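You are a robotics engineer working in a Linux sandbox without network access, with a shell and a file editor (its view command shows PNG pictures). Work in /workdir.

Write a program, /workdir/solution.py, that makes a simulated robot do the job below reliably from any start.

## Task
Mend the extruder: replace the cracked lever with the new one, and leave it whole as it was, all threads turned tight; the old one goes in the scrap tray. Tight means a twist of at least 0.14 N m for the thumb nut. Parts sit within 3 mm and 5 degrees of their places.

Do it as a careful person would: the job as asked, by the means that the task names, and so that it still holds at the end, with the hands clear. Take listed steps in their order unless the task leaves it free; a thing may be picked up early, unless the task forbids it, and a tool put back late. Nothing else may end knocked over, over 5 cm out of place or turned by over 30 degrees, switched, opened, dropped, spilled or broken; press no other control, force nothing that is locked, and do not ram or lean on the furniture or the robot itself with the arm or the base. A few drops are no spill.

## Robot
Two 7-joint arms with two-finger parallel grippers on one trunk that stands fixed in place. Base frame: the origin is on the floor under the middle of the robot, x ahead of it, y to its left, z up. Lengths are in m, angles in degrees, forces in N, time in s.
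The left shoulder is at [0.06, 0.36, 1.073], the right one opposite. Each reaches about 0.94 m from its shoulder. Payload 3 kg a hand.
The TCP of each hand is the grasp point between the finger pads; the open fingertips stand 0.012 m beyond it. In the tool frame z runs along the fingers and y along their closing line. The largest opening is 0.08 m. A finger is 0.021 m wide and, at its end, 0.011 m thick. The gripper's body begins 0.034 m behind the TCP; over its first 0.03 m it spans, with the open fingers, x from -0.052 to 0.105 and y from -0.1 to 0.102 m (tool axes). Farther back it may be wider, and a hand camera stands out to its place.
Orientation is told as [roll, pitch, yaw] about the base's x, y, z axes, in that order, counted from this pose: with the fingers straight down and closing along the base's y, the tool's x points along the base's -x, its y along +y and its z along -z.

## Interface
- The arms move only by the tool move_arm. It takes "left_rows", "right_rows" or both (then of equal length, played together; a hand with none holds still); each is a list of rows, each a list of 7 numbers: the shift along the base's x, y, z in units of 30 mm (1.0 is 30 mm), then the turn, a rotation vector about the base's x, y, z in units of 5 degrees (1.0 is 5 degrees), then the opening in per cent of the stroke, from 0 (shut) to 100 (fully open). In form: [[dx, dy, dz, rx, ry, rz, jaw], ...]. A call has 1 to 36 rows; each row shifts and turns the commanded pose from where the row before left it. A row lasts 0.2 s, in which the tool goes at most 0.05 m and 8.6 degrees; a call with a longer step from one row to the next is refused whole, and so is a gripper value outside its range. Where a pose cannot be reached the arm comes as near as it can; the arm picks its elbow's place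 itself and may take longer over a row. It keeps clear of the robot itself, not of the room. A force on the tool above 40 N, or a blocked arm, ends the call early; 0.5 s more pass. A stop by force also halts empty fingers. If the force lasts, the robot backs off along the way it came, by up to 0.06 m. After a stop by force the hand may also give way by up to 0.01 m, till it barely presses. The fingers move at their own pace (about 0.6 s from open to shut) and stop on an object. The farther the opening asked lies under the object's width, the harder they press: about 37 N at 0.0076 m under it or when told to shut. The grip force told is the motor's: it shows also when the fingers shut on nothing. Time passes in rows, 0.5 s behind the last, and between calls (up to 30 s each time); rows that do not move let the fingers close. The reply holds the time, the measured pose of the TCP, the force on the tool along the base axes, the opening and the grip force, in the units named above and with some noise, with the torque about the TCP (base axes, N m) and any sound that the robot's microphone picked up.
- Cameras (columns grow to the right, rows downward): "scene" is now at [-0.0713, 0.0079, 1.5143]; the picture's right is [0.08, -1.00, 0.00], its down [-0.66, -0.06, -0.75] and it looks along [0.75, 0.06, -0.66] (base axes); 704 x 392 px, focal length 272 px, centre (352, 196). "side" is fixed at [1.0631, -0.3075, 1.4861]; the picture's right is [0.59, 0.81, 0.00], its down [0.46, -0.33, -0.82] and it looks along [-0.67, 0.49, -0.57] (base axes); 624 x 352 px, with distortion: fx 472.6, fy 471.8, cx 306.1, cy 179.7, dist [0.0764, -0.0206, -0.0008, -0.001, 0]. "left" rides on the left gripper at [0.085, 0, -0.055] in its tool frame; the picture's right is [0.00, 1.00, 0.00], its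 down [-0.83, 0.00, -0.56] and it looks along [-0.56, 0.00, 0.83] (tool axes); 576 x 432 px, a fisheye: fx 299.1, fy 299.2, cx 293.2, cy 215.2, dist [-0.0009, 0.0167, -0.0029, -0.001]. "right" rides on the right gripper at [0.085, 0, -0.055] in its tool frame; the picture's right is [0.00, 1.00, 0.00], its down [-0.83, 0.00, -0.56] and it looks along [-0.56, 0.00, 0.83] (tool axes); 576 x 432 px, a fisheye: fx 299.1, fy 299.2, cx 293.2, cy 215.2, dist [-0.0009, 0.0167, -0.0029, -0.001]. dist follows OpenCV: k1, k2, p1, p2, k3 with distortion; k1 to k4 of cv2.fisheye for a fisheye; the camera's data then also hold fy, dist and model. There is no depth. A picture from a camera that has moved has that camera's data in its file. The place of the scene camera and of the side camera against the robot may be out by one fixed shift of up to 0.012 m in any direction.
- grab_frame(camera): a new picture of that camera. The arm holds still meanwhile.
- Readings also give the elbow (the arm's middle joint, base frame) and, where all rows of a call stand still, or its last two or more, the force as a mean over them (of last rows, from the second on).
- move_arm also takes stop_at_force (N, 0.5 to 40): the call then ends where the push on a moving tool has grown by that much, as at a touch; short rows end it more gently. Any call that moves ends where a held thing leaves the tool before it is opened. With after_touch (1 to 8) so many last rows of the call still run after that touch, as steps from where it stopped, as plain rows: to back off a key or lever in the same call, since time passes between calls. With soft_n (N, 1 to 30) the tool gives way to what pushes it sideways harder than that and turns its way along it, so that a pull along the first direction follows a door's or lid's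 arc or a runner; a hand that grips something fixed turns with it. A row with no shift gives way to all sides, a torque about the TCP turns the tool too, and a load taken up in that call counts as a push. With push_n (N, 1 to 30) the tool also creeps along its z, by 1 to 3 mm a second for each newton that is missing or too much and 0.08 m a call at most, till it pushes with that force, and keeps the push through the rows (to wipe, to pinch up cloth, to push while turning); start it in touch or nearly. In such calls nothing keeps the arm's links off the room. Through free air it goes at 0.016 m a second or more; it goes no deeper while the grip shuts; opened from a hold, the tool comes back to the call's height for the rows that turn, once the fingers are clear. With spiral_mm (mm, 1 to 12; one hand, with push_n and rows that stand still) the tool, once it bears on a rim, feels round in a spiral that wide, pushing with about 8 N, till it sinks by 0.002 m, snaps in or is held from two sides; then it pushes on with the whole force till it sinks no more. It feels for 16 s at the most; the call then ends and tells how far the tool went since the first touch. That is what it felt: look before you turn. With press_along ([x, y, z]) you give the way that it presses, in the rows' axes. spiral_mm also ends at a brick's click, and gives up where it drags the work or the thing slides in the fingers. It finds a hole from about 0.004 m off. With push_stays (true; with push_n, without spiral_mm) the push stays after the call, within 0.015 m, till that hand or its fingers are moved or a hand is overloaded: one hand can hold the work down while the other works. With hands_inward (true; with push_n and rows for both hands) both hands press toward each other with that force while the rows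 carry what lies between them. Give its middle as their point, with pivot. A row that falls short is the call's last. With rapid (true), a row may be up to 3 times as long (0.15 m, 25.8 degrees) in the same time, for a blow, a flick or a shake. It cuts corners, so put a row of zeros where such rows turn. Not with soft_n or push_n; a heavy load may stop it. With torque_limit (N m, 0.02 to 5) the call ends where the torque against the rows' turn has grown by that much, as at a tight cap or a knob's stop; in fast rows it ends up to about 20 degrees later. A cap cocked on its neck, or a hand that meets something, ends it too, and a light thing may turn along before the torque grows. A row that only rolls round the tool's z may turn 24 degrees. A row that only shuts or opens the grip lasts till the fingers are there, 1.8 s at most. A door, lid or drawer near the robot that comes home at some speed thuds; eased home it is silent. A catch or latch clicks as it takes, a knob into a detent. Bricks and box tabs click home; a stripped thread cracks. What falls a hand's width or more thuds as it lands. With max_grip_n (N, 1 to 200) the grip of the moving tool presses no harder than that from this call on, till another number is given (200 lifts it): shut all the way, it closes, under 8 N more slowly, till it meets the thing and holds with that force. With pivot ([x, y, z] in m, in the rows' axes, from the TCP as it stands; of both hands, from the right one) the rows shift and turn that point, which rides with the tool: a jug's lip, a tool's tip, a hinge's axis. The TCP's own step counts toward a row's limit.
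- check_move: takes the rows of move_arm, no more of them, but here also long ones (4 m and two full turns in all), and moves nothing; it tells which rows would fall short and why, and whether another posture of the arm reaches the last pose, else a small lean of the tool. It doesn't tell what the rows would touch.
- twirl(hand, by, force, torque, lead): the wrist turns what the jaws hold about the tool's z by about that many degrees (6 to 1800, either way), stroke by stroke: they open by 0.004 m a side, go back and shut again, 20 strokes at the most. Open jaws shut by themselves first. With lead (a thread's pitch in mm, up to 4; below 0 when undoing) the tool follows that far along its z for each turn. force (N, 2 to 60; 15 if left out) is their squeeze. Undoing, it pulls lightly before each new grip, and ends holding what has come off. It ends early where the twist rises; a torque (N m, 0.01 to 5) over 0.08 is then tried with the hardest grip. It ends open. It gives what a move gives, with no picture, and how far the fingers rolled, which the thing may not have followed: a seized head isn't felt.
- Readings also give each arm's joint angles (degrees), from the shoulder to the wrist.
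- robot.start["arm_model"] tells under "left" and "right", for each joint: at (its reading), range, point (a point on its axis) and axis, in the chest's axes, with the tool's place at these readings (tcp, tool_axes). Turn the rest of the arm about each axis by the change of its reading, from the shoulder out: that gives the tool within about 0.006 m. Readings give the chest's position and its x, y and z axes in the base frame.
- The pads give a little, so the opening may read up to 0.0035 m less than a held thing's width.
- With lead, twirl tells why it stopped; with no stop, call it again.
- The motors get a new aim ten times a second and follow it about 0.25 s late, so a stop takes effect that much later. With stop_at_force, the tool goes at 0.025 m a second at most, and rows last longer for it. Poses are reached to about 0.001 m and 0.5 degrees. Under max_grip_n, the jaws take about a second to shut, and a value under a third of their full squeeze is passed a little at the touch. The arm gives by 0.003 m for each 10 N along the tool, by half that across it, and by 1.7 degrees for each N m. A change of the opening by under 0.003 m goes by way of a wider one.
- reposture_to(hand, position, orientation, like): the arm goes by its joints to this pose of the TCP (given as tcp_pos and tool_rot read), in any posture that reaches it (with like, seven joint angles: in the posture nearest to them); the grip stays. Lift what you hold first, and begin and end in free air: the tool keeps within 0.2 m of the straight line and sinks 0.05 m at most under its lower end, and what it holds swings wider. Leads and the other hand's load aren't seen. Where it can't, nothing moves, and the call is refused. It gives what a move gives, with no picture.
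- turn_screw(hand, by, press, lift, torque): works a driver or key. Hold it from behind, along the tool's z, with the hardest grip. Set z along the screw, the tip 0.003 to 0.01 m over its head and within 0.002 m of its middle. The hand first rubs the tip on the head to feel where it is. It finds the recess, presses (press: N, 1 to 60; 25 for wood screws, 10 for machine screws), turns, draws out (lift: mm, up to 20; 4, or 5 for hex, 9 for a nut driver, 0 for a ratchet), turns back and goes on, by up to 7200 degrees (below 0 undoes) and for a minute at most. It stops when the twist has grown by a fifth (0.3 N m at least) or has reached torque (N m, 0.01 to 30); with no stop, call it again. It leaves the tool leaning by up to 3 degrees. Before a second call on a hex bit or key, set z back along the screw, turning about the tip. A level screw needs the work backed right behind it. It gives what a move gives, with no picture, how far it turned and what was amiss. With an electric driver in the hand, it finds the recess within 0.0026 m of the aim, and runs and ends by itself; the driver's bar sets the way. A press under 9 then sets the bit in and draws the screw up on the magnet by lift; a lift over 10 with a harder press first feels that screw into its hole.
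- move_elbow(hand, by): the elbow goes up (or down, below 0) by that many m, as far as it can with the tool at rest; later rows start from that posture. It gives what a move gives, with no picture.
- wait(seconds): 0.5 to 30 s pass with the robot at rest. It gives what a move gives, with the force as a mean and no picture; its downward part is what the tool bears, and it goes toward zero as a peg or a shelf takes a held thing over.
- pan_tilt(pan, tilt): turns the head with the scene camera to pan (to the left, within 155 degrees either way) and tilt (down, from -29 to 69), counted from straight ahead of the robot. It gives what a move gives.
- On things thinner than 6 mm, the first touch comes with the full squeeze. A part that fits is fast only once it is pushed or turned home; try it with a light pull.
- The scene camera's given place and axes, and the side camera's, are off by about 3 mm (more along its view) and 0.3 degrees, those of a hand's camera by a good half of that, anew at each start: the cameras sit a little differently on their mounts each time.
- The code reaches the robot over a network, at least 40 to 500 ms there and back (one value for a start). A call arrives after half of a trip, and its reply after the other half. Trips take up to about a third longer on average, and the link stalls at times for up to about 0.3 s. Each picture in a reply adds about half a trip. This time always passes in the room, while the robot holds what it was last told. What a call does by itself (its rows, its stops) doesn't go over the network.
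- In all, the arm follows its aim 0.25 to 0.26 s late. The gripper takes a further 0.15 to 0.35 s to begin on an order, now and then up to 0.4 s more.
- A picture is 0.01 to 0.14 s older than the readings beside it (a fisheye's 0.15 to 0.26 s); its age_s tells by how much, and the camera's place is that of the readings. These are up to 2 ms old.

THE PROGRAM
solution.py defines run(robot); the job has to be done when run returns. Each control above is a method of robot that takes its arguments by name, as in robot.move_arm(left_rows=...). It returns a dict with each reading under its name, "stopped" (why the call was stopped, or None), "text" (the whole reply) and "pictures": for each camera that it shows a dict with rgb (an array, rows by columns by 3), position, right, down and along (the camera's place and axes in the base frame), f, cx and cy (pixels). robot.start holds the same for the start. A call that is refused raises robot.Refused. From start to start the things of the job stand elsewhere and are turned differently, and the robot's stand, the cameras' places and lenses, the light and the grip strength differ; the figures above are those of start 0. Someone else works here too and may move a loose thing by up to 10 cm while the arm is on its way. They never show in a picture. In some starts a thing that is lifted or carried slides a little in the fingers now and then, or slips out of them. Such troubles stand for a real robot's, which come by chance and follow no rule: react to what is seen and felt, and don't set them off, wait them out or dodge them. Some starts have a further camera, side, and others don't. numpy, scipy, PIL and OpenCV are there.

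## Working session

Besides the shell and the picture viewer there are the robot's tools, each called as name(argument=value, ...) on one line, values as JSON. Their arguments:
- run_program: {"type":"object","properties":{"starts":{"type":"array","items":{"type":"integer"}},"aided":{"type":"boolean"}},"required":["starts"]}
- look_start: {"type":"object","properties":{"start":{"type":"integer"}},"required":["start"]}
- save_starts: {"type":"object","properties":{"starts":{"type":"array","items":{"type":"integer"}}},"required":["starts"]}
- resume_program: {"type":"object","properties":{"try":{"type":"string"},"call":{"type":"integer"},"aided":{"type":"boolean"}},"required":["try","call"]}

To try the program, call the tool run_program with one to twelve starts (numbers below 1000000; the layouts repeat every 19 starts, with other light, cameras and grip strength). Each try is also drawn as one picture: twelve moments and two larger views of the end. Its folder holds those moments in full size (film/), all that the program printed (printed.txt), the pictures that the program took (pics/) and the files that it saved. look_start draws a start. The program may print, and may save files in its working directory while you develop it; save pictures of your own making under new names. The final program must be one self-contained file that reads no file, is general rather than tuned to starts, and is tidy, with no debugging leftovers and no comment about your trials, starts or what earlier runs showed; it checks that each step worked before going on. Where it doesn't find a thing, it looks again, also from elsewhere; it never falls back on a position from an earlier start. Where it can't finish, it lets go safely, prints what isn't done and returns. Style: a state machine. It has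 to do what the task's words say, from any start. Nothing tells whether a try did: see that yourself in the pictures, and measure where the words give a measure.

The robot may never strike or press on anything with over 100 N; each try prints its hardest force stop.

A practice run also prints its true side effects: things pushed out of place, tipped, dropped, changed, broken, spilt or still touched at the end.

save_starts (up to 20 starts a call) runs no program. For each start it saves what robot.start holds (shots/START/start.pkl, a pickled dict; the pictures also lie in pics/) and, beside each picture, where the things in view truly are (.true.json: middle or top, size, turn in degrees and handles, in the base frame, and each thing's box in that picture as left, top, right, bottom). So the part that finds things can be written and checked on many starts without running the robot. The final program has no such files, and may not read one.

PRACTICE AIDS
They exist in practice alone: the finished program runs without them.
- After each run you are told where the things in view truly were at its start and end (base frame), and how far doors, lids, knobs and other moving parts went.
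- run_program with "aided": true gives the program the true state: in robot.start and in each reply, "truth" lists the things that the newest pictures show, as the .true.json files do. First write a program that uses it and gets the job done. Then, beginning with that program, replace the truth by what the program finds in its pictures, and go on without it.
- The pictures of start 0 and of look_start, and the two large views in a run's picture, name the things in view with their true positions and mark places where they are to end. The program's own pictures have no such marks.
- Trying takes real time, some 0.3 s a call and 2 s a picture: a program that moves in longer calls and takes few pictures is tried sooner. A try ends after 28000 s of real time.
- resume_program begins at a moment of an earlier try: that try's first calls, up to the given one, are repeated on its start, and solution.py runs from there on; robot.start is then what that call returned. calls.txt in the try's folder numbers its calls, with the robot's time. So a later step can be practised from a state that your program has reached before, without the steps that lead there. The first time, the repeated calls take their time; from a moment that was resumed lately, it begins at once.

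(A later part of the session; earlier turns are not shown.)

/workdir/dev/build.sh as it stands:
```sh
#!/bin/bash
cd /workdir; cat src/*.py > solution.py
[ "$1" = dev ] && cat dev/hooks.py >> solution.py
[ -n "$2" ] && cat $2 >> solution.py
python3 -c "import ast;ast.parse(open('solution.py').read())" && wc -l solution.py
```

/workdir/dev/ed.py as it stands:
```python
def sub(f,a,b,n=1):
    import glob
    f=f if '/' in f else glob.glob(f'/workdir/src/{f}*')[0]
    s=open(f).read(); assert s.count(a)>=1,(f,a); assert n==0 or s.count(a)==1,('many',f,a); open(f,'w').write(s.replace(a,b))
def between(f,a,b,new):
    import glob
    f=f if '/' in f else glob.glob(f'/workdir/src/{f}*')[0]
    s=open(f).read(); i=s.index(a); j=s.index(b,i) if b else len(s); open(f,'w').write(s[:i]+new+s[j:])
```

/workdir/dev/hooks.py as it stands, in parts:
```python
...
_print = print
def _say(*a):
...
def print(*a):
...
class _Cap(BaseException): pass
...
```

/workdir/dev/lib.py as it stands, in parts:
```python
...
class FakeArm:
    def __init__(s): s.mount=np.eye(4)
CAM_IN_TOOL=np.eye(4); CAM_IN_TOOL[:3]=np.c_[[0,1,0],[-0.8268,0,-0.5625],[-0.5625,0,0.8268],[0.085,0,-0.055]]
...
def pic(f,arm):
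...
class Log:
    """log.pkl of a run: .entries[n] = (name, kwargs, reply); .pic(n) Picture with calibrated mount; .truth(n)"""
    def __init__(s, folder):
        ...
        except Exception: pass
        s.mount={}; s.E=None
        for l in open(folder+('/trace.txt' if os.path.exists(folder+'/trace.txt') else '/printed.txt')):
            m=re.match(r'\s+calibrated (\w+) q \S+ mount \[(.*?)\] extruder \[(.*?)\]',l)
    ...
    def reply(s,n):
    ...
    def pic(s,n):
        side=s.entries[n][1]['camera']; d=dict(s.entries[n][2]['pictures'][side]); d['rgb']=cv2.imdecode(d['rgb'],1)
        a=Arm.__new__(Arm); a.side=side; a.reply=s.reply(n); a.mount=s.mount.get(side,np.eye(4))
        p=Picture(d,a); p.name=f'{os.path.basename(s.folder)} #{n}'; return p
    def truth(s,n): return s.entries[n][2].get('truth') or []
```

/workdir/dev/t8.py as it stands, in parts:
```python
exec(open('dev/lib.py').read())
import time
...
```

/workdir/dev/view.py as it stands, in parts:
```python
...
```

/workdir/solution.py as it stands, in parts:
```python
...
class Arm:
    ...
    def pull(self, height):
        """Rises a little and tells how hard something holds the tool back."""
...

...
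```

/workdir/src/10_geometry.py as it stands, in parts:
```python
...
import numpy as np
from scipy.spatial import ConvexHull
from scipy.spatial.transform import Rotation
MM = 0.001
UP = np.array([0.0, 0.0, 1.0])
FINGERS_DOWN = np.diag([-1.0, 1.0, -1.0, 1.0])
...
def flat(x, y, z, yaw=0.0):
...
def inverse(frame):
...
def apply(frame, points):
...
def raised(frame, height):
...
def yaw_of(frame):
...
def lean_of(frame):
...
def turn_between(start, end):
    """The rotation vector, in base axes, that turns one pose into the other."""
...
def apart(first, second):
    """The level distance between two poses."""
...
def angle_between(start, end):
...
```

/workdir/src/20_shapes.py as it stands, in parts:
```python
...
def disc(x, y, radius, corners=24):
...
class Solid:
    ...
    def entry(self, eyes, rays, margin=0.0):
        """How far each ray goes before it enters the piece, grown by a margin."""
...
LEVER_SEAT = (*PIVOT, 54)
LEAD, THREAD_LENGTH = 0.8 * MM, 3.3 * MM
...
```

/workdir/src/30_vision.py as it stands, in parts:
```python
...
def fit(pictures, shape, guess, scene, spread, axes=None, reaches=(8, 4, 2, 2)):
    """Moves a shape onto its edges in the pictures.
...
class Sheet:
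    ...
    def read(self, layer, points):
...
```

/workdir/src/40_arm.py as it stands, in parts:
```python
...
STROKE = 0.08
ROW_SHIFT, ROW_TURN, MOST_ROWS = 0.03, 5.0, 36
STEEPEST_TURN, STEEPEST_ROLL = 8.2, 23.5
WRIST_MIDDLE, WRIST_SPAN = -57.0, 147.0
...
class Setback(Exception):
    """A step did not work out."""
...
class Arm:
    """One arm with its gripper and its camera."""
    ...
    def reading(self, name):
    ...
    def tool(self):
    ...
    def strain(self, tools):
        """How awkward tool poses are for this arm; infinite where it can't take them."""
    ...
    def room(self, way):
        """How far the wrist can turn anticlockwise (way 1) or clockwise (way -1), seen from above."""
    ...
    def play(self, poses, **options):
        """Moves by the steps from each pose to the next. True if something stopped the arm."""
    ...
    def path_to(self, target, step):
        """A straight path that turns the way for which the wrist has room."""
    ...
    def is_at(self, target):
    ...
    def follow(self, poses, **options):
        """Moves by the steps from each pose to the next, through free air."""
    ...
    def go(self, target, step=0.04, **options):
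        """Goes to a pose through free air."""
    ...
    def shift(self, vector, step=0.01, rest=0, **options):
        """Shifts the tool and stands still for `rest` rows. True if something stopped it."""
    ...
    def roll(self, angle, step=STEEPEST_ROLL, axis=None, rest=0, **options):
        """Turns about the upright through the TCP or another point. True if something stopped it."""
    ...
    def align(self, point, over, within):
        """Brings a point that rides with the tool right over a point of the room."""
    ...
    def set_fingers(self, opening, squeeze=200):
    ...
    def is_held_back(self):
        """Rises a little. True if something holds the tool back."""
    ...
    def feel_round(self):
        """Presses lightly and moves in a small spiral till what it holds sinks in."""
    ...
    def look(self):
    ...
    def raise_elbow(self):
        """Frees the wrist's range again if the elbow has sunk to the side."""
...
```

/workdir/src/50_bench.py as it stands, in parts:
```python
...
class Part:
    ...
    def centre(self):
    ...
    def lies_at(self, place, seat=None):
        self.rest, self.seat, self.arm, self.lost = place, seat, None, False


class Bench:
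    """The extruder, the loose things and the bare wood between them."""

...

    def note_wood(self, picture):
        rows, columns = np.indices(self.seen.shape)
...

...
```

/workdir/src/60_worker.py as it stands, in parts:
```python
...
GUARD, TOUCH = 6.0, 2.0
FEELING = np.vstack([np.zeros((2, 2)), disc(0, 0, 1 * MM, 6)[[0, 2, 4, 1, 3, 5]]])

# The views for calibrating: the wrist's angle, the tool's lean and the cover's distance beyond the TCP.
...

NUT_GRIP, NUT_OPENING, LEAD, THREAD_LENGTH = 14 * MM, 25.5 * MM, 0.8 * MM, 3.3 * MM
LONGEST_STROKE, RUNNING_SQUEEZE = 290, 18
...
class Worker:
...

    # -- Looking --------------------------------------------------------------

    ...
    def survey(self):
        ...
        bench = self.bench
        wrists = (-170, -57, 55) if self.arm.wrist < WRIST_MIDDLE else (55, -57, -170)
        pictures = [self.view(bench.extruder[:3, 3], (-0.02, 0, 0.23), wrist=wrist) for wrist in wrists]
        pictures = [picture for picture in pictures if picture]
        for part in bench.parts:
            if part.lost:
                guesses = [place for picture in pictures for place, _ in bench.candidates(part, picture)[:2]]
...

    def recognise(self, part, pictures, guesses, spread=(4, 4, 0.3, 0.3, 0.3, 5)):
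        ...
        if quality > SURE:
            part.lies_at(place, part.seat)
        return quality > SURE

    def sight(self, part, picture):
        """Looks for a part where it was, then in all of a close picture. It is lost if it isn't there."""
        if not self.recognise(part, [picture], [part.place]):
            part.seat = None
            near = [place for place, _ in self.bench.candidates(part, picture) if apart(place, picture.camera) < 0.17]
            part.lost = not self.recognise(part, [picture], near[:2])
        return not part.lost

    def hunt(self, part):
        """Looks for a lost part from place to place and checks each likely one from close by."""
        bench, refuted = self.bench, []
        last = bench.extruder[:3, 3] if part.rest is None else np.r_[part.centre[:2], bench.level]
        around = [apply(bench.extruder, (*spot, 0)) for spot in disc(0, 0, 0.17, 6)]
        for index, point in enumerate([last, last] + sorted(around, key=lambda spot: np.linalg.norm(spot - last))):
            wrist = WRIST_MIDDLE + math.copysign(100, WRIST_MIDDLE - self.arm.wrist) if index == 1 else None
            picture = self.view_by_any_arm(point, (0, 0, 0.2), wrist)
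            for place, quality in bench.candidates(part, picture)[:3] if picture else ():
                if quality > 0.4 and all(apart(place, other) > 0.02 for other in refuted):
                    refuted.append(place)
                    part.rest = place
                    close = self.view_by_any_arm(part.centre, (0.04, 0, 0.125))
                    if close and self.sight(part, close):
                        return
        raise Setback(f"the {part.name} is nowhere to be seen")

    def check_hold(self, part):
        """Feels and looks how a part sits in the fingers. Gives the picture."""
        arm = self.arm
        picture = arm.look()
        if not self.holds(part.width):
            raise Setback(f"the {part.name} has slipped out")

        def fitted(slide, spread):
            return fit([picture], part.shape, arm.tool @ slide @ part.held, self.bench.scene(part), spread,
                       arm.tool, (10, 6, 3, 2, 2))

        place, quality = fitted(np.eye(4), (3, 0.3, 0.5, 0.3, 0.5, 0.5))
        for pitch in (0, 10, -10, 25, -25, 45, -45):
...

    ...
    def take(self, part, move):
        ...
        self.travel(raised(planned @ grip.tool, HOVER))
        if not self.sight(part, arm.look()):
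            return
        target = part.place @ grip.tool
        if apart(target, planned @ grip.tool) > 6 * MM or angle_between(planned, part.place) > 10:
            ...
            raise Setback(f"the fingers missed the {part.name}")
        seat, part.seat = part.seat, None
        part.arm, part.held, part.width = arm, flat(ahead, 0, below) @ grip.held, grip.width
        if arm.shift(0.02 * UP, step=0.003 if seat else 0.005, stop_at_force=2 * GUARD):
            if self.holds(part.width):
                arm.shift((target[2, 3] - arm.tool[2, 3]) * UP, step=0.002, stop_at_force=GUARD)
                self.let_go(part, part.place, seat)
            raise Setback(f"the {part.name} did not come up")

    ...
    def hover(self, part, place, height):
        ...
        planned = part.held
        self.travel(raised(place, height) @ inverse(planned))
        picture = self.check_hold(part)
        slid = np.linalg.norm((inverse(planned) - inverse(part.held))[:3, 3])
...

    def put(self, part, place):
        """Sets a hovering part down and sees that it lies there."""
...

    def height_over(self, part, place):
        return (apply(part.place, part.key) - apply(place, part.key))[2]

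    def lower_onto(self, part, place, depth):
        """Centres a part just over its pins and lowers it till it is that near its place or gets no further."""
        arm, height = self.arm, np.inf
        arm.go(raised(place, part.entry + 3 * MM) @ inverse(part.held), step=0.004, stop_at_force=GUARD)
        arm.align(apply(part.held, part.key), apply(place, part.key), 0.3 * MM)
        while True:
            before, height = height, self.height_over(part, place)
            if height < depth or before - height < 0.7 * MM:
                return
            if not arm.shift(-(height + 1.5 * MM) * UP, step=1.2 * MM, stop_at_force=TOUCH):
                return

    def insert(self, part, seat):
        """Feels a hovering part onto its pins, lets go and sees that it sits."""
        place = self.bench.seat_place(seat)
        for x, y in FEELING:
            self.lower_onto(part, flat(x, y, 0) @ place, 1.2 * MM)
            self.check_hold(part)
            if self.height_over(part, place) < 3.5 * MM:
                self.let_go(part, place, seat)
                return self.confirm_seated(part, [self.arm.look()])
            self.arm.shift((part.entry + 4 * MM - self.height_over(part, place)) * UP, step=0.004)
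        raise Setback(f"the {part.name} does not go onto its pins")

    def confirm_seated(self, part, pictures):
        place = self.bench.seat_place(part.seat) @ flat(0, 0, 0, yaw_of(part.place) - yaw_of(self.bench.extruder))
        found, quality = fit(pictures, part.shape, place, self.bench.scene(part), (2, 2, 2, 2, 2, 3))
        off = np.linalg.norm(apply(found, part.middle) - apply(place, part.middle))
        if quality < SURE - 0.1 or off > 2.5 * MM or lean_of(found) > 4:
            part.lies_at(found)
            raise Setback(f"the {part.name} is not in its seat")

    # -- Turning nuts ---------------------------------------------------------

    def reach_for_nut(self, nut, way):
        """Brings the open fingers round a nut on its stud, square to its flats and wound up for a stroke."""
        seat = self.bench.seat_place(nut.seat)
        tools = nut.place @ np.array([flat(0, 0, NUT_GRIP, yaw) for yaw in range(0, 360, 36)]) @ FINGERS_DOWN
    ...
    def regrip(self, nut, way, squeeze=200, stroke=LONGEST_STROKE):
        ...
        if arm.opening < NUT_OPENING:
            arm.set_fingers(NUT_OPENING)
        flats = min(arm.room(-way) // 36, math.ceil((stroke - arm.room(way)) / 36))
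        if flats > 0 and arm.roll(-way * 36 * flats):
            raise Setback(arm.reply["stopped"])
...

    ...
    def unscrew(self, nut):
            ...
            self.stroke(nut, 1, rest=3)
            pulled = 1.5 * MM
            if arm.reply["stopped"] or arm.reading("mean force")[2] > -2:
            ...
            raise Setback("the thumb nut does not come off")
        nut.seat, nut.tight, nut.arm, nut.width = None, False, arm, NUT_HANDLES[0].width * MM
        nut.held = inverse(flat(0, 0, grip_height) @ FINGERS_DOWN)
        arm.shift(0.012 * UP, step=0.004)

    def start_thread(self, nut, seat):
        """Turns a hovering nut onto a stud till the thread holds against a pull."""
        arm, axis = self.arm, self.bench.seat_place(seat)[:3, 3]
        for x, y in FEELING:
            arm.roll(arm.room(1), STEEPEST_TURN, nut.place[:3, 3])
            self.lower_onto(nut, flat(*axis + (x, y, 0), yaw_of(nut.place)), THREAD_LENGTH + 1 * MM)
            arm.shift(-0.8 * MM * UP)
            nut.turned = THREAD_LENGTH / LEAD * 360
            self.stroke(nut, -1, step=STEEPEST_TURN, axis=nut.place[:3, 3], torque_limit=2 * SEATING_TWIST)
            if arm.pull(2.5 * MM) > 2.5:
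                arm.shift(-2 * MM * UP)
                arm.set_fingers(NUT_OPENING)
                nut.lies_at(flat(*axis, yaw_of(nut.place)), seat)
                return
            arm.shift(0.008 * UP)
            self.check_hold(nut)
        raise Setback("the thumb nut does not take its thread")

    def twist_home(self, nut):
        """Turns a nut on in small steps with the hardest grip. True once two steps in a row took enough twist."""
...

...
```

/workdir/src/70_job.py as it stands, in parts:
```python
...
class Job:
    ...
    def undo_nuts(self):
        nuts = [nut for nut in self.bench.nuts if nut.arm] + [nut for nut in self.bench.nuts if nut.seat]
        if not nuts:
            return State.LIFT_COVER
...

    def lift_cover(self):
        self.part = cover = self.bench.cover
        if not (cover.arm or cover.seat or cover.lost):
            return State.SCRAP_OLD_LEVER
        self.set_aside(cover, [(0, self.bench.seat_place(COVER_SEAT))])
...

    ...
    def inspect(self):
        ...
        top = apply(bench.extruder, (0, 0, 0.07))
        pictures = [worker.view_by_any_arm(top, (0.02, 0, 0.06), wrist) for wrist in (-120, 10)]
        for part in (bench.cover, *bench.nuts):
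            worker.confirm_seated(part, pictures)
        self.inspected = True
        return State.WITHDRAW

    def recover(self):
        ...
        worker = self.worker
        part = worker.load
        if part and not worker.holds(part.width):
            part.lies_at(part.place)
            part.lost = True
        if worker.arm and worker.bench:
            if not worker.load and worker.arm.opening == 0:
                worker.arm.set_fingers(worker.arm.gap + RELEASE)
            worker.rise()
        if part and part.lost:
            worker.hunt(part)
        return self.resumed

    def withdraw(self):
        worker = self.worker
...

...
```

```bash
cd /workdir && python3 - <<'E'
exec(open('dev/ed.py').read())
sub('10','from scipy.spatial import','from scipy.ndimage import maximum_filter1d\nfrom scipy.spatial import')
sub('60','''FEELING = np.vstack([np.zeros((2, 2)), disc(0, 0, 1 * MM, 6)[[0, 2, 4, 1, 3, 5]]])
''','')
sub('60','NUT_GRIP, NUT_OPENING, LEAD, THREAD_LENGTH = 14 * MM, 25.5 * MM, 0.8 * MM, 3.3 * MM','NUT_GRIP, NUT_OPENING = 14 * MM, 25.5 * MM')
sub('60','''    # -- Looking ---''','''    def carry(self, part, target):
        """Takes the tool with its load to a pose, no higher than it must go."""
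        arm = self.arm
        arm.raise_elbow()
        arm.follow(Planner(self.bench, part, {}).carrying_path(target))
        if not arm.is_at(target):
            arm.go(target, step=0.004, stop_at_force=GUARD)

    # -- Looking ---''')
sub('60','            part.lies_at(place, part.seat)\n','            part.lies_at(place, self.bench.seat_at(part, place))\n')
sub('60','''        self.travel(raised(place, height) @ inverse(planned))
''','''        self.carry(part, raised(place, height) @ inverse(planned))
''')
between('60','    def put(self','    # -- Turning nuts','''    def height_over(self, part, place):
        return (apply(part.place, part.key) - apply(place, part.key))[2]

    def sink(self, part, place, depth=1.2 * MM):
        """Lowers a part till it is that near its place or gets no further. True if it is all but there."""
        before, height, touched = np.inf, self.height_over(part, place), True
        while touched and depth < height < before - 0.7 * MM:
            touched = self.arm.shift(-(height + 2 * MM) * UP, step=1.2 * MM, stop_at_force=TOUCH)
            before, height = height, self.height_over(part, place)
        if not self.holds(part.width):
            raise Setback(f"the {part.name} has slipped out")
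        return height < depth + 2.3 * MM

    def put(self, part, place):
        """Sets a hovering part down and sees that it lies there."""
        arm = self.arm
        arm.play(arm.path_to(raised(place, 5 * MM) @ inverse(part.held), 0.004), stop_at_force=TOUCH)
        if not self.sink(part, place):
            self.check_hold(part)
            if not self.sink(part, place):
                self.bench.rule_out(part.centre)
                raise Setback(f"the {part.name} does not come to rest there")
        self.let_go(part, flat(*(part.place - place)[:2, 3], 0) @ place)
        self.sight(part, arm.look())

    def centre_over(self, part, place):
        """Brings a part to just over its pins."""
        self.arm.go(raised(place, part.entry + 3 * MM) @ inverse(part.held), step=0.004, stop_at_force=GUARD)
        self.arm.align(apply(part.held, part.key), apply(place, part.key), 0.6 * MM)

    def insert(self, part, seat):
        """Feels a hovering part onto its pins, lets go and sees that it sits."""
        arm, place = self.arm, self.bench.seat_place(seat)
        for _ in range(4):
            self.centre_over(part, place)
            if not self.sink(part, place):
                arm.feel_round()
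                self.sink(part, place)
            self.check_hold(part)
            if self.height_over(part, place) < 3.5 * MM:
                self.let_go(part, place, seat)
                if not self.sits(part, [arm.look()]):
                    part.lose()
                    raise Setback(f"the {part.name} is not in its seat")
                return
            arm.shift((part.entry + 4 * MM - self.height_over(part, place)) * UP, step=0.004)
        raise Setback(f"the {part.name} does not go onto its pins")

    def sits(self, part, pictures):
        """True if the pictures show a part in the seat where it should be."""
        place, quality = fit(pictures, part.shape, part.place, self.bench.scene(part), (2, 2, 2, 2, 2, 3))
        return quality > SURE - 0.1 and self.bench.seat_at(part, place) == part.seat

''')
sub('50','''        self.rest, self.seat, self.arm, self.lost = place, seat, None, False
''','''        self.rest, self.seat, self.arm, self.lost = place, seat, None, False

    def lose(self):
        self.rest, self.seat, self.arm, self.lost = self.place, None, None, True
''')
between('60','''            pulled = 1.5 * MM''','''        else:
            arm.set_fingers(NUT_OPENING)
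            raise Setback("the thumb nut does not come off")''','''            if not arm.reply["stopped"] and arm.reading("mean force")[2] < -2:
                arm.shift(-0.9 * MM * UP)
            elif not arm.is_held_back():
                break
''')
between('60','''        nut.seat, nut.tight, nut.arm, nut.width''','    def twist_home','''        nut.seat, nut.tight, nut.arm, nut.width = None, False, arm, NUT_HANDLES[0].width * MM
        nut.held = inverse(flat(0, 0, grip_height) @ FINGERS_DOWN)

    def start_thread(self, nut, seat):
        """Turns a hovering nut onto a stud till the thread holds against a pull."""
        arm, axis = self.arm, self.bench.seat_place(seat)[:3, 3]
        for _ in range(4):
            arm.roll(arm.room(1), STEEPEST_TURN, nut.place[:3, 3])
            place = flat(*axis, yaw_of(nut.place))
            self.centre_over(nut, place)
            self.sink(nut, place, THREAD_LENGTH + 1 * MM)
            arm.shift(-0.8 * MM * UP)
            nut.turned = THREAD_LENGTH / LEAD * 360
            self.stroke(nut, -1, step=STEEPEST_TURN, axis=nut.place[:3, 3], torque_limit=2 * SEATING_TWIST)
            if arm.is_held_back() and self.holds(nut.width):
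                arm.set_fingers(NUT_OPENING)
                nut.lies_at(flat(*axis, yaw_of(nut.place)), seat)
                return
            self.check_hold(nut)
        raise Setback("the thumb nut does not take its thread")

''')
between('60','    def sight(self','    def check_hold','''    def sight(self, part, picture):
        """Looks for a part where it was, then in all of a close picture. It is lost if it isn't there."""
        if not self.recognise(part, [picture], [part.place]):
            part.lose()
            near = [place for place, _ in self.bench.candidates(part, picture) if apart(place, picture.camera) < 0.17]
            self.recognise(part, [picture], near[:2])
        return not part.lost

    def views_round(self, point, offset, count):
        """Pictures of a point from several sides, each taken when it is asked for."""
        wrists = WRIST_MIDDLE + np.linspace(-1, 1, count) * (20 + 30 * count)
        for wrist in wrists if self.arm.wrist < WRIST_MIDDLE else wrists[::-1]:
            picture = self.view_by_any_arm(point, offset, wrist)
            if picture:
                yield picture

    def hunt(self, part):
        """Looks for a lost part from place to place and checks each likely one from close by."""
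        bench, pictures, refuted = self.bench, [], []
        last = bench.extruder[:3, 3] if part.rest is None else np.r_[part.centre[:2], bench.level]
        around = sorted((apply(bench.extruder, (*spot, 0)) for spot in disc(0, 0, 0.17, 6)),
                        key=lambda spot: np.linalg.norm(spot - last))
        farther = (self.view_by_any_arm(spot, (0, 0, 0.2)) for spot in around)
        for picture in itertools.chain(self.views_round(last, (0, 0, 0.2), 3), filter(None, farther)):
            pictures.append(picture)
            found = bench.candidates(part, picture)[:3]
            if len(pictures) % 3 == 0:
                found += bench.candidates_askew(part, pictures)[:2]
            for place, quality in found:
                if quality > 0.4 and all(np.abs(place - other).max() > 0.1 or apart(place, other) > 0.01 for other in refuted):
                    refuted.append(place)
                    close = list(self.views_round(apply(place, part.middle), (0.04, 0, 0.11), 2))
                    if close and self.recognise(part, close, [place], (4, 4, 3, 5, 5, 5)):
                        return
        raise Setback(f"the {part.name} is nowhere to be seen")

''')
between('60','''        wrists = (-170, -57, 55)''','''        for part in bench.parts:
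            if part.lost:''','''        pictures = list(self.views_round(bench.extruder[:3, 3], (-0.02, 0, 0.23), 3))
''')
sub('60','''        if not self.sight(part, arm.look()):
            return
''','''        if not self.sight(part, arm.look()):
            raise Setback(f"the {part.name} is not where it was")
''')
sub('60','''        seat, part.seat = part.seat, None
        part.arm, part.held, part.width = arm, flat(ahead, 0, below) @ grip.held, grip.width
        if arm.shift(0.02 * UP, step=0.003 if seat else 0.005, stop_at_force=2 * GUARD):
            if self.holds(part.width):
                arm.shift((target[2, 3] - arm.tool[2, 3]) * UP, step=0.002, stop_at_force=GUARD)
                self.let_go(part, part.place, seat)
''','''        seat, part.seat = part.seat, None
        part.arm, part.held, part.width = arm, flat(ahead, 0, below) @ grip.held, grip.width
        if arm.shift(0.02 * UP, step=0.003 if seat else 0.005, stop_at_force=2 * GUARD):
            if self.holds(part.width):
                arm.shift((target[2, 3] - arm.tool[2, 3]) * UP, step=0.002, stop_at_force=GUARD)
                self.let_go(part, part.place, self.bench.seat_at(part, part.place))
''')
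sub('50','''    def note_wood(self''','''    def candidates_askew(self, part, pictures):
        """The same for a part that leans or lies on top of other things; it takes pictures from several sides."""
        guesses = [self.seat_place(seat) for seat in self.open_seats(part)] + [part.rest] * (part.rest is not None)
        found = [fit(pictures, part.shape, guess, self.scene(part), (6, 6, 6, 12, 12, 8)) for guess in guesses]
        return sorted(found, key=lambda entry: -entry[1])

    def note_wood(self''')
# ---- job
sub('70','''        nuts = [nut for nut in self.bench.nuts if nut.arm] + [nut for nut in self.bench.nuts if nut.seat]
        if not nuts:''','''        nuts = sorted((nut for nut in self.bench.nuts if not self.bench.is_aside(nut)),
                      key=lambda nut: (not nut.arm, bool(nut.seat)))
        if not nuts:''')
sub('70','''        if not (cover.arm or cover.seat or cover.lost):
''','''        if self.bench.is_aside(cover):
''')
between('70','''        pictures = [worker.view_by_any_arm(top''','''        self.inspected = True''','''        pictures = list(worker.views_round(top, (0.02, 0, 0.06), 2))
        for part in (bench.cover, *bench.nuts):
            if not (pictures and worker.sits(part, pictures)):
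                raise Setback(f"the {part.name} is not seen in its seat")
''')
between('70','''        part = worker.load
        if part and not worker.holds''','''    def withdraw''','''        part = worker.load
        if part and not worker.holds(part.width):
            part.lose()
        elif part and worker.arm.is_held_back() and worker.holds(part.width):
            worker.let_go(part, part.place, self.bench.seat_at(part, part.place))
        if worker.arm and worker.bench and not worker.load:
            if worker.arm.opening == 0:
                worker.arm.set_fingers(worker.arm.gap + RELEASE)
            worker.rise()
        return self.resumed

''')
sub('dev/lib.py',"a.mount=s.mount.get(side,np.eye(4))\n","a.mount=s.mount.get(side,np.eye(4)); a.woods=s.woods.setdefault(side,[])\n")
sub('dev/lib.py',"        s.mount={}; s.E=None\n","        s.mount={}; s.E=None; s.woods={}\n")
sub('dev/lib.py',"def __init__(s): s.mount=np.eye(4)","def __init__(s): s.mount=np.eye(4); s.woods=[]")
E
cat > dev/slip.py <<'E'

# ===== practice-only: lets go of the load now and then, to test the recovery =====
import random as _random
_RATE, _MOST = 0.5, 6
_job_init = Job.__init__
def _init(self, robot):
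    global _JOB; _JOB = self; _job_init(self, robot); _random.seed(str(robot.start['left_tcp_pos']) + str(robot.start['pictures']['left']['rgb'].sum()))
Job.__init__ = _init
_follow, _count = Arm.follow, [0]
def _slipping(self, poses, **options):
    part = _JOB.worker.load
    if _sys._getframe(1).f_code.co_name == 'carry' and _count[0] < _MOST and _random.random() < _RATE:
        _count[0] += 1
        k = _random.randrange(len(poses)); poses = list(poses) + [poses[-1]] * 5
        if k > 30: self.play(poses[:k - 9]); poses = poses[k - 10:]; k = 10
        rows = [np.r_[(e - s)[:3, 3] / ROW_SHIFT, turn_between(s, e) / ROW_TURN, 0 if i < k - 1 else 100 * (part.width + 0.001) / STROKE].tolist() for i, (s, e) in enumerate(zip(poses[:k + 4], poses[1:k + 5]))]
        at = poses[k + 1] @ part.held; uv = apply(inverse(_JOB.bench.extruder) @ at, part.middle) * 1000
        _print(f'DROP #{self.robot.n + 1} {part.name} uv {uv.round()}'); _say(f'DROP {part.name} uv {uv.round()}')
        self.reply = self.robot.move_arm(**{self.side + '_rows': rows})
        self.shift(np.zeros(3))
        if not _JOB.worker.holds(part.width): raise Setback('injected')
        raise Setback('injected, but still held')
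    return _follow(self, poses, **options)
Arm.follow = _slipping
MOST_SETBACKS = 6
_hunt = Worker.hunt
def _hunt_once(self, part):
    try: _hunt(self, part)
    except Setback as e:
        if 'nowhere' in str(e): _print('NOT FOUND', part.name); raise _Cap()
        raise
    uv = apply(inverse(self.bench.extruder) @ part.place, part.middle) * 1000
    _print(f'  found #{self.arm.robot.n} uv {uv.round()} lean {lean_of(part.place):.0f} seat {part.seat}')
Worker.hunt = _hunt_once
E
cat > dev/t14.py <<'E'
# offline: carrying paths
import sys; sys.path.insert(0,'dev')
from lib import *
import time
L=Log('015_start36'); b=Bench(L.E); 
for n in L.frames[:12]:
    p=L.pic(n)
    if p.tool[2,3]>1.1: b.note_wood(p)
class R: start=L.entries[0][2]
arm=Arm(R,'right'); arm.reply=L.reply(181); lv=b.new_lever
for p in b.parts: p.lose() if p.rest is not None else None
lv.lost=False; lv.arm=arm; lv.width=0.0109; lv.held=inverse(arm.tool)@flat(0.52958,-0.02121,0.926,88.5)@flat(*-lv.middle)
t=time.time(); path=Planner(b,lv,{}).carrying_path(raised(b.seat_place(LEVER_SEAT),0.025)@inverse(lv.held)); print(time.time()-t)
for T in path:
    P=inverse(b.extruder)@T@lv.held; print((apply(P,lv.middle)*1000).round(),round(yaw_of(P)),round(lean_of(P),1),arm.strain(T).round(2))
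print(max(np.linalg.norm((a-c)[:3,3]) for a,c in zip(path,path[1:])),max(angle_between(a,c) for a,c in zip(path,path[1:])))
E
python3 dev/t14.py
```

```text
0.41756319999694824
[ 70. -72.  26.] -136 0.0 0.0
[ 70. -72.  37.] -136 0.0 0.0
[ 62. -58.  39.] -136 0.0 0.03
[ 62. -58.  55.] -136 0.0 0.03
[ 53. -44.  70.] -136 0.0 0.07
[ 53. -44.  82.] -136 0.0 0.08
[ 44. -30.  94.] -136 0.0 0.12
[ 36. -16.  94.] -136 0.0 0.15
[27. -1. 95.] -136 0.0 0.18
[18. 13. 95.] -136 0.0 0.21
[18. 13. 95.] -128 0.0 0.19
[18. 13. 94.] -120 0.0 0.15
[18. 13. 94.] -112 0.0 0.12
[18. 13. 94.] -104 0.0 0.09
[18. 13. 94.] -96 0.0 0.06
[18. 13. 94.] -88 0.0 0.07
[18. 13. 94.] -80 0.0 0.08
[18. 13. 94.] -72 0.0 0.1
[18. 13. 94.] -64 0.0 0.11
[18. 13. 94.] -56 0.0 0.12
[18. 13. 94.] -48 0.0 0.14
[18. 13. 94.] -40 0.0 0.15
[18. 13. 94.] -32 0.0 0.16
[18. 13. 87.] -24 0.0 0.89
[18. 13. 86.] -16 0.0 1.75
[18. 13. 85.] -8 0.0 inf
[18. 13. 85.] 0 0.0 inf
[18. 13. 85.] 0 0.0 inf
0.022752226918107677 8.018823529411792
```

```bash
cd /workdir && dev/build.sh dev dev/slip.py && python3 -m pyflakes solution.py 2>&1 | head
```

```text
1852 solution.py
python3.13: No module named pyflakes
```

run_program(starts=[38,39,40,42], aided=true)

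```text
start 38: the program ran to its end; ended at 479 s after 233 calls; force stops 0; side effects: sf arm old was dropped, not set down; picture: runs/018_start38/film.png
truly, at the start (base frame, m): new lever middle [0.526, -0.016, 0.906], turned -168.0 degrees; extruder cover middle [0.666, 0.084, 0.975], turned -135.0 degrees; drive gear middle [0.663, 0.086, 0.96], turned -135.0 degrees; thumb nut middle [0.676, 0.116, 0.979], turned -135.0 degrees; thumb nut middle [0.634, 0.074, 0.979], turned -135.0 degrees; cracked lever middle [0.663, 0.062, 0.96], turned -135.0 degrees; scrap tray top [0.617, -0.06, 0.904], turned -132.0 degrees; scrap tray middle [0.617, -0.06, 0.911], turned -132.0 degrees; cleaning cloth middle [0.796, -0.191, 0.901]; printed cube middle [0.831, -0.032, 0.91], turned 13.0 degrees; glass cleaner bottle trigger middle [0.878, -0.381, 1.08], turned to -0.0 degrees (shut 0.0, open 20.0); printed cube middle [0.873, -0.074, 0.91], turned 50.0 degrees; glass cleaner bottle middle [0.891, -0.353, 1.012], turned 65.0 degrees; sanding block middle [0.898, -0.007, 0.915], turned -55.0 degrees; printed knob middle [0.937, -0.124, 0.913], turned 87.0 degrees
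truly, at the end (base frame, m): new lever middle [0.584, 0.02, 0.906], turned -168.0 degrees; extruder cover middle [0.784, 0.243, 0.908], turned -112.0 degrees; drive gear middle [0.663, 0.086, 0.96], turned -135.0 degrees; thumb nut middle [0.718, 0.197, 0.906], turned 162.0 degrees; thumb nut middle [0.592, 0.065, 0.906], turned -138.0 degrees; cracked lever middle [0.694, -0.003, 0.906], turned 176.0 degrees; scrap tray top [0.617, -0.061, 0.904], turned -132.0 degrees
truly, parts that move: glass cleaner bottle trigger turns from 0 (shut) to 20 (open) degrees: -0 at the start, -0 to -0 on the way, -0 at the end
DROP #121 thumb nut uv [ 83. -48.  78.]
Setback (undo the thumb nuts): injected
  found #136 uv [ 65. -39.   6.] lean 1 seat None
DROP #146 cover uv [-196.  -31.   38.]
Setback (lift off the cover): injected
  found #161 uv [-196.  -30.    8.] lean 1 seat None
DROP #170 cracked lever uv [61. 32. 82.]
Setback (put the cracked lever in the scrap tray): injected
  found #185 uv [42. 81.  6.] lean 0 seat None
Setback (put the cracked lever in the scrap tray): the right arm did not arrive
Setback (put the cracked lever in the scrap tray): the right arm did not arrive
Setback (put the cracked lever in the scrap tray): the right arm did not arrive
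Setback (put the cracked lever in the scrap tray): the right arm did not arrive
Setback (put the cracked lever in the scrap tray): the right arm did not arrive
Not done: put the cracked lever in the scrap tray; fit the new lever; refit the cover; tighten the thumb nuts;

start 39: the program ran to its end; ended at 695 s after 352 calls; force stops 0; side effects: none; picture: runs/018_start39/film.png
truly, at the start (base frame, m): new lever middle [0.549, -0.001, 0.906], turned -92.0 degrees; extruder cover middle [0.631, 0.048, 0.975], turned -135.0 degrees; thumb nut middle [0.641, 0.081, 0.979], turned -135.0 degrees; thumb nut middle [0.598, 0.038, 0.979], turned -135.0 degrees; cracked lever middle [0.627, 0.026, 0.96], turned -135.0 degrees; scrap tray top [0.669, -0.103, 0.904], turned -128.0 degrees; scrap tray middle [0.669, -0.103, 0.911], turned -128.0 degrees; cleaning cloth middle [0.76, -0.226, 0.901]; glass cleaner bottle trigger middle [0.843, -0.417, 1.08], turned to -0.0 degrees (shut 0.0, open 20.0)
truly, at the end (base frame, m): new lever middle [0.628, -0.061, 0.906], turned -117.0 degrees; extruder cover middle [0.748, 0.212, 0.908], turned -60.0 degrees; drive gear middle [0.628, 0.051, 0.96], turned -135.0 degrees; thumb nut middle [0.684, 0.162, 0.906], turned 162.0 degrees; thumb nut middle [0.476, -0.026, 0.906], turned 18.0 degrees; cracked lever middle [0.667, -0.091, 0.91], turned -119.0 degrees; scrap tray top [0.67, -0.096, 0.904], turned -119.0 degrees
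truly, parts that move: glass cleaner bottle trigger turns from 0 (shut) to 20 (open) degrees: -0 at the start, -0 to -0 on the way, -0 at the end
DROP #124 thumb nut uv [ 30. -16.  98.]
Setback (undo the thumb nuts): injected
  found #194 uv [ 30. -17.  82.] lean 3 seat (30, -16, 73)
DROP #245 cracked lever uv [48. 71. 62.]
Setback (put the cracked lever in the scrap tray): injected
  found #260 uv [41. 57.  6.] lean 1 seat None
DROP #275 cracked lever uv [ 78. 130.  45.]
Setback (put the cracked lever in the scrap tray): injected
  found #304 uv [ 77. 130.  10.] lean 3 seat None
DROP #315 new lever uv [ 94. -23.  94.]
Setback (fit the new lever): injected
  found #330 uv [ 83. -23.  11.] lean 7 seat None
Setback (fit the new lever): the fingers missed the new lever
Setback (fit the new lever): there is no way to move the new lever
Setback (fit the new lever): there is no way to move the new lever
Setback (fit the new lever): there is no way to move the new lever
Setback (fit the new lever): there is no way to move the new lever
Not done: fit the new lever; refit the cover; tighten the thumb nuts; inspect the work

start 40: the program ran to its end; ended at 763 s after 438 calls; force stops 0; side effects: none; picture: runs/018_start40/film.png
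truly, at the start (base frame, m): new lever middle [0.719, 0.044, 0.906], turned -66.0 degrees; extruder cover middle [0.631, -0.093, 0.975], turned -135.0 degrees; thumb nut middle [0.641, -0.061, 0.979], turned -135.0 degrees; thumb nut middle [0.598, -0.103, 0.979], turned -135.0 degrees; cracked lever middle [0.627, -0.115, 0.96], turned -135.0 degrees; scrap tray top [0.623, -0.218, 0.904], turned -169.0 degrees; glass cleaner bottle trigger middle [0.843, -0.558, 1.08], turned to -0.0 degrees (shut 0.0, open 20.0); scrap tray middle [0.623, -0.218, 0.911], turned -169.0 degrees; cleaning cloth middle [0.76, -0.367, 0.901]; glass cleaner bottle middle [0.856, -0.53, 1.012], turned 65.0 degrees
truly, at the end (base frame, m): new lever middle [0.628, -0.116, 0.96], turned -134.0 degrees; extruder cover middle [0.632, -0.093, 0.975], turned -135.0 degrees; thumb nut middle [0.598, -0.103, 0.979], turned 45.0 degrees; thumb nut middle [0.641, -0.061, 0.979], turned -60.0 degrees; cracked lever middle [0.622, -0.209, 0.91], turned -157.0 degrees; scrap tray top [0.623, -0.218, 0.904], turned -169.0 degrees
truly, parts that move: glass cleaner bottle trigger turns from 0 (shut) to 20 (open) degrees: -0 at the start, -0 to -0 on the way, -0 at the end
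DROP #122 thumb nut uv [176. -21.  36.]
Setback (undo the thumb nuts): injected
  found #137 uv [177. -20.   6.] lean 1 seat None
DROP #189 new lever uv [176.  24.  36.]
Setback (fit the new lever): injected
  found #204 uv [178.  11.   5.] lean 0 seat None
DROP #214 new lever uv [178.  11.  36.]
Setback (fit the new lever): injected
  found #229 uv [178.  11.   5.] lean 0 seat None
DROP #285 thumb nut uv [ 71. -42.  92.]
Setback (tighten the thumb nuts): injected
  found #354 uv [ 76. -41.   6.] lean 1 seat None
The extruder is mended.

start 42: the program ran to its end; ended at 753 s after 396 calls; force stops 0; side effects: none; picture: runs/018_start42/film.png
truly, at the start (base frame, m): new lever middle [0.536, -0.065, 0.906], turned 109.0 degrees; extruder cover middle [0.631, -0.023, 0.975], turned -135.0 degrees; thumb nut middle [0.641, 0.01, 0.979], turned -135.0 degrees; thumb nut middle [0.598, -0.032, 0.979], turned -135.0 degrees; cracked lever middle [0.627, -0.045, 0.96], turned -135.0 degrees; scrap tray top [0.66, -0.169, 0.904], turned -136.0 degrees; glass cleaner bottle trigger middle [0.843, -0.487, 1.08], turned to -0.0 degrees (shut 0.0, open 20.0); scrap tray middle [0.66, -0.169, 0.911], turned -136.0 degrees; cleaning cloth middle [0.76, -0.297, 0.901]; printed cube middle [0.796, -0.138, 0.91], turned 13.0 degrees; glass cleaner bottle middle [0.856, -0.459, 1.012], turned 65.0 degrees; printed cube middle [0.838, -0.18, 0.91], turned 50.0 degrees
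truly, at the end (base frame, m): new lever middle [0.627, -0.044, 0.96], turned -135.0 degrees; extruder cover middle [0.631, -0.023, 0.975], turned -135.0 degrees; thumb nut middle [0.598, -0.032, 0.979], turned -125.0 degrees; thumb nut middle [0.641, 0.01, 0.979], turned 18.0 degrees; cracked lever middle [0.66, -0.166, 0.91], turned -136.0 degrees; scrap tray top [0.66, -0.169, 0.904], turned -136.0 degrees
truly, parts that move: glass cleaner bottle trigger turns from 0 (shut) to 20 (open) degrees: -0 at the start, -0 to -0 on the way, -0 at the end
DROP #123 thumb nut uv [176.  22.  36.]
Setback (undo the thumb nuts): injected
  found #138 uv [176.  24.   5.] lean 1 seat None
DROP #148 cover uv [-73. 113.  39.]
Setback (lift off the cover): injected
  found #163 uv [-69. 109.   9.] lean 1 seat None
DROP #210 cover uv [-69. 109.  39.]
Setback (refit the cover): injected
  found #225 uv [-69. 108.   8.] lean 1 seat None
DROP #258 thumb nut uv [100. -43.  70.]
Setback (tighten the thumb nuts): injected
  found #327 uv [ 98. -41.   5.] lean 0 seat None
The extruder is mended.
```

```bash
cd /workdir && ls runs/018_start38; grep -n -A32 "^DROP cracked" runs/018_start38/trace.txt | cut -c1-230 | tail -24;  grep -n -m1 -B6 -A6 "did not arrive" runs/018_start38/trace.txt | cut -c1-260
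```

```text
calls.txt
film
film.png
log.pkl
pics
printed.txt
solution.py
trace.txt
214-#176  L look<view<view_by_any_arm
215-      TRUE new lever ((0.584, 0.02, 0.906), -168.0, 0)
216-      TRUE cracked lever ((0.694, -0.003, 0.906), 176.0, 0)
217-      TRUE scrap tray ((0.617, -0.061, 0.911), -132.0, 0)
218-#177 357.3 L follow<_slipping<go n4 d[ 26.6   17.57 -76.09] r30 | [ 653.8   -9.8 1024.1] [-0.1, -0.2, -169.6] F[0.5, 0.2, -0.2] T0.0 g80.0/0 j3 28 j7 -129
219-#178 358.5 L follow<_slipping<go n1 d[-0.1   0.37 -8.24] r-0 | [ 653.5   -9.4 1015.8] [0.0, 0.3, -170.4] F[0.6, 0.9, 0.0] T0.01 g80.0/0 j3 28 j7 -130
220-#180  L look<view<view_by_any_arm
221-#181 361.6 L follow<_slipping<go n1 d[0.   0.   8.91] r0 | [ 653.3   -8.9 1024.3] [0.0, 0.3, -170.4] F[0.2, -0.3, 0.2] T0.02 g80.0/0 j3 28 j7 -130
222-#182 367.5 L follow<_slipping<go n25 d[74.43 26.42  0.61] r200 | [ 729.1   17.7 1026.2] [-0.1, 0.0, 30.4] F[-0.9, 0.7, -0.2] T0.02 g80.0/0 j3 -4 j7 56
223-#183 368.6 L follow<_slipping<go n1 d[ -1.37  -0.18 -10.34] r-0 | [ 727.4   18.  1017. ] [-0.1, 0.0, 29.6] F[0.7, 0.0, 0.4] T-0.03 g80.0/0 j3 -4 j7 56
224-#185  L look<view<view_by_any_arm
225-   fit recognise<hunt<_hunt_once yellow q 0.82 at [693.04  -2.93 905.94] yaw 176.0 lean 0.5 moved [-0.05 -0.45  0.08  0.37  0.31  0.15]
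226-   plan direct cracked lever 1.8s cost 7.6 right grip [66.28  0.   17.02] lean [-0.   29.43  0.  ] yaw 180 -> uv [134.74  64.72   9.91] 3
227-   plan stopover cracked lever 2.3s cost 12.2 right grip [66.28  0.   17.02] lean [-0.   29.43  0.  ] yaw 180 -> uv [143.35 -75.92   6.  ] -15
228-#186 376.1 L follow<_slipping<go n1 d[0.   0.   8.01] r0 | [ 727.6   18.2 1024.2] [-0.1, 0.0, 29.7] F[0.6, -0.2, 0.5] T-0.04 g80.0/0 j3 -4 j7 56
229-#187 380.5 L follow<_slipping<go n14 d[-337.67  381.81  228.9 ] r-30 | [ 390.2  399.4 1252.6] [0.2, 0.0, 0.1] F[0.5, 0.5, -0.4] T0.03 g80.0/0 j3 -18 j7 7
230-#188 384.6 R follow<_slipping<go n16 d[ 294.73  476.68 -226.99] r-30 | [ 682.5   75.4 1028.4] [-0.3, 0.0, -30.2] F[-0.8, -0.4, 0.9] T-0.03 g80.2/0 j3 12 j7 69
231-#190  R look<view<calibrate
232-#191 387.7 R follow<_slipping<go n1 d[0.   0.   6.58] r0 | [ 683.1   74.7 1035.3] [-0.2, 0.1, -30.0] F[-0.5, 0.5, 0.0] T0.0 g80.2/0 j3 12 j7 68
233-#192 390.2 R follow<_slipping<go n8 d[  7.05 -14.49   9.78] r40 | [ 690.3   60.  1043. ] [20.0, 0.0, 10.2] F[-0.1, -0.2, 0.8] T-0.03 g80.2/0 j3 26 j7 20
234-#194  R look<view<calibrate
235-#195 394.6 R follow<_slipping<go n20 d[-57.43  51.35 -14.25] r133 | [ 671.1   74.  1038.8] [13.8, 5.9, 49.3] F[1.0, 0.2, 0.8] T0.02 g80.2/0 j3 24 j7 -11 !right hand out of reach, approached as far as the arm can: row 7 (row 7:
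236-#196 395.7 R follow<_slipping<go n14 d[-38.13  37.15  -9.95] r94 | [ 670.    74.  1038.9] [13.8, 5.9, 50.7] F[-0.4, -0.2, -0.7] T-0.02 g80.2/0 j3 24 j7 -12 !right hand out of reach, approached as far as the arm can: row 1 (row
237-Setback (put the cracked lever in the scrap tray): the right arm did not arrive
231-#190  R look<view<calibrate
232-#191 387.7 R follow<_slipping<go n1 d[0.   0.   6.58] r0 | [ 683.1   74.7 1035.3] [-0.2, 0.1, -30.0] F[-0.5, 0.5, 0.0] T0.0 g80.2/0 j3 12 j7 68
233-#192 390.2 R follow<_slipping<go n8 d[  7.05 -14.49   9.78] r40 | [ 690.3   60.  1043. ] [20.0, 0.0, 10.2] F[-0.1, -0.2, 0.8] T-0.03 g80.2/0 j3 26 j7 20
234-#194  R look<view<calibrate
235-#195 394.6 R follow<_slipping<go n20 d[-57.43  51.35 -14.25] r133 | [ 671.1   74.  1038.8] [13.8, 5.9, 49.3] F[1.0, 0.2, 0.8] T0.02 g80.2/0 j3 24 j7 -11 !right hand out of reach, approached as far as the arm can: row 7 (row 7: the arm is stretched; short b
236-#196 395.7 R follow<_slipping<go n14 d[-38.13  37.15  -9.95] r94 | [ 670.    74.  1038.9] [13.8, 5.9, 50.7] F[-0.4, -0.2, -0.7] T-0.02 g80.2/0 j3 24 j7 -12 !right hand out of reach, approached as far as the arm can: row 1 (row 1: the arm is stretched; shor
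237:Setback (put the cracked lever in the scrap tray): the right arm did not arrive
238-Recover
239-Put the cracked lever in the scrap tray
240-   plan direct cracked lever 1.4s cost 7.4 right grip [66.28  0.   17.02] lean [-0.   29.43  0.  ] yaw 180 -> uv [134.74  64.72   9.91] 3
241-   plan stopover cracked lever 3.0s cost 12.7 right grip [66.28  0.   17.02] lean [-0.   29.43  0.  ] yaw 180 -> uv [143.35 -75.92   6.  ] -15
242-#197 403.4 R follow<_slipping<go n12 d[ 13.03  -0.32 -10.99] r-80 | [ 682.8   74.  1027.1] [-0.1, 0.2, -30.1] F[0.3, -0.1, 0.5] T-0.05 g80.2/0 j3 2 j7 65
243-#199  R look<view<calibrate
```

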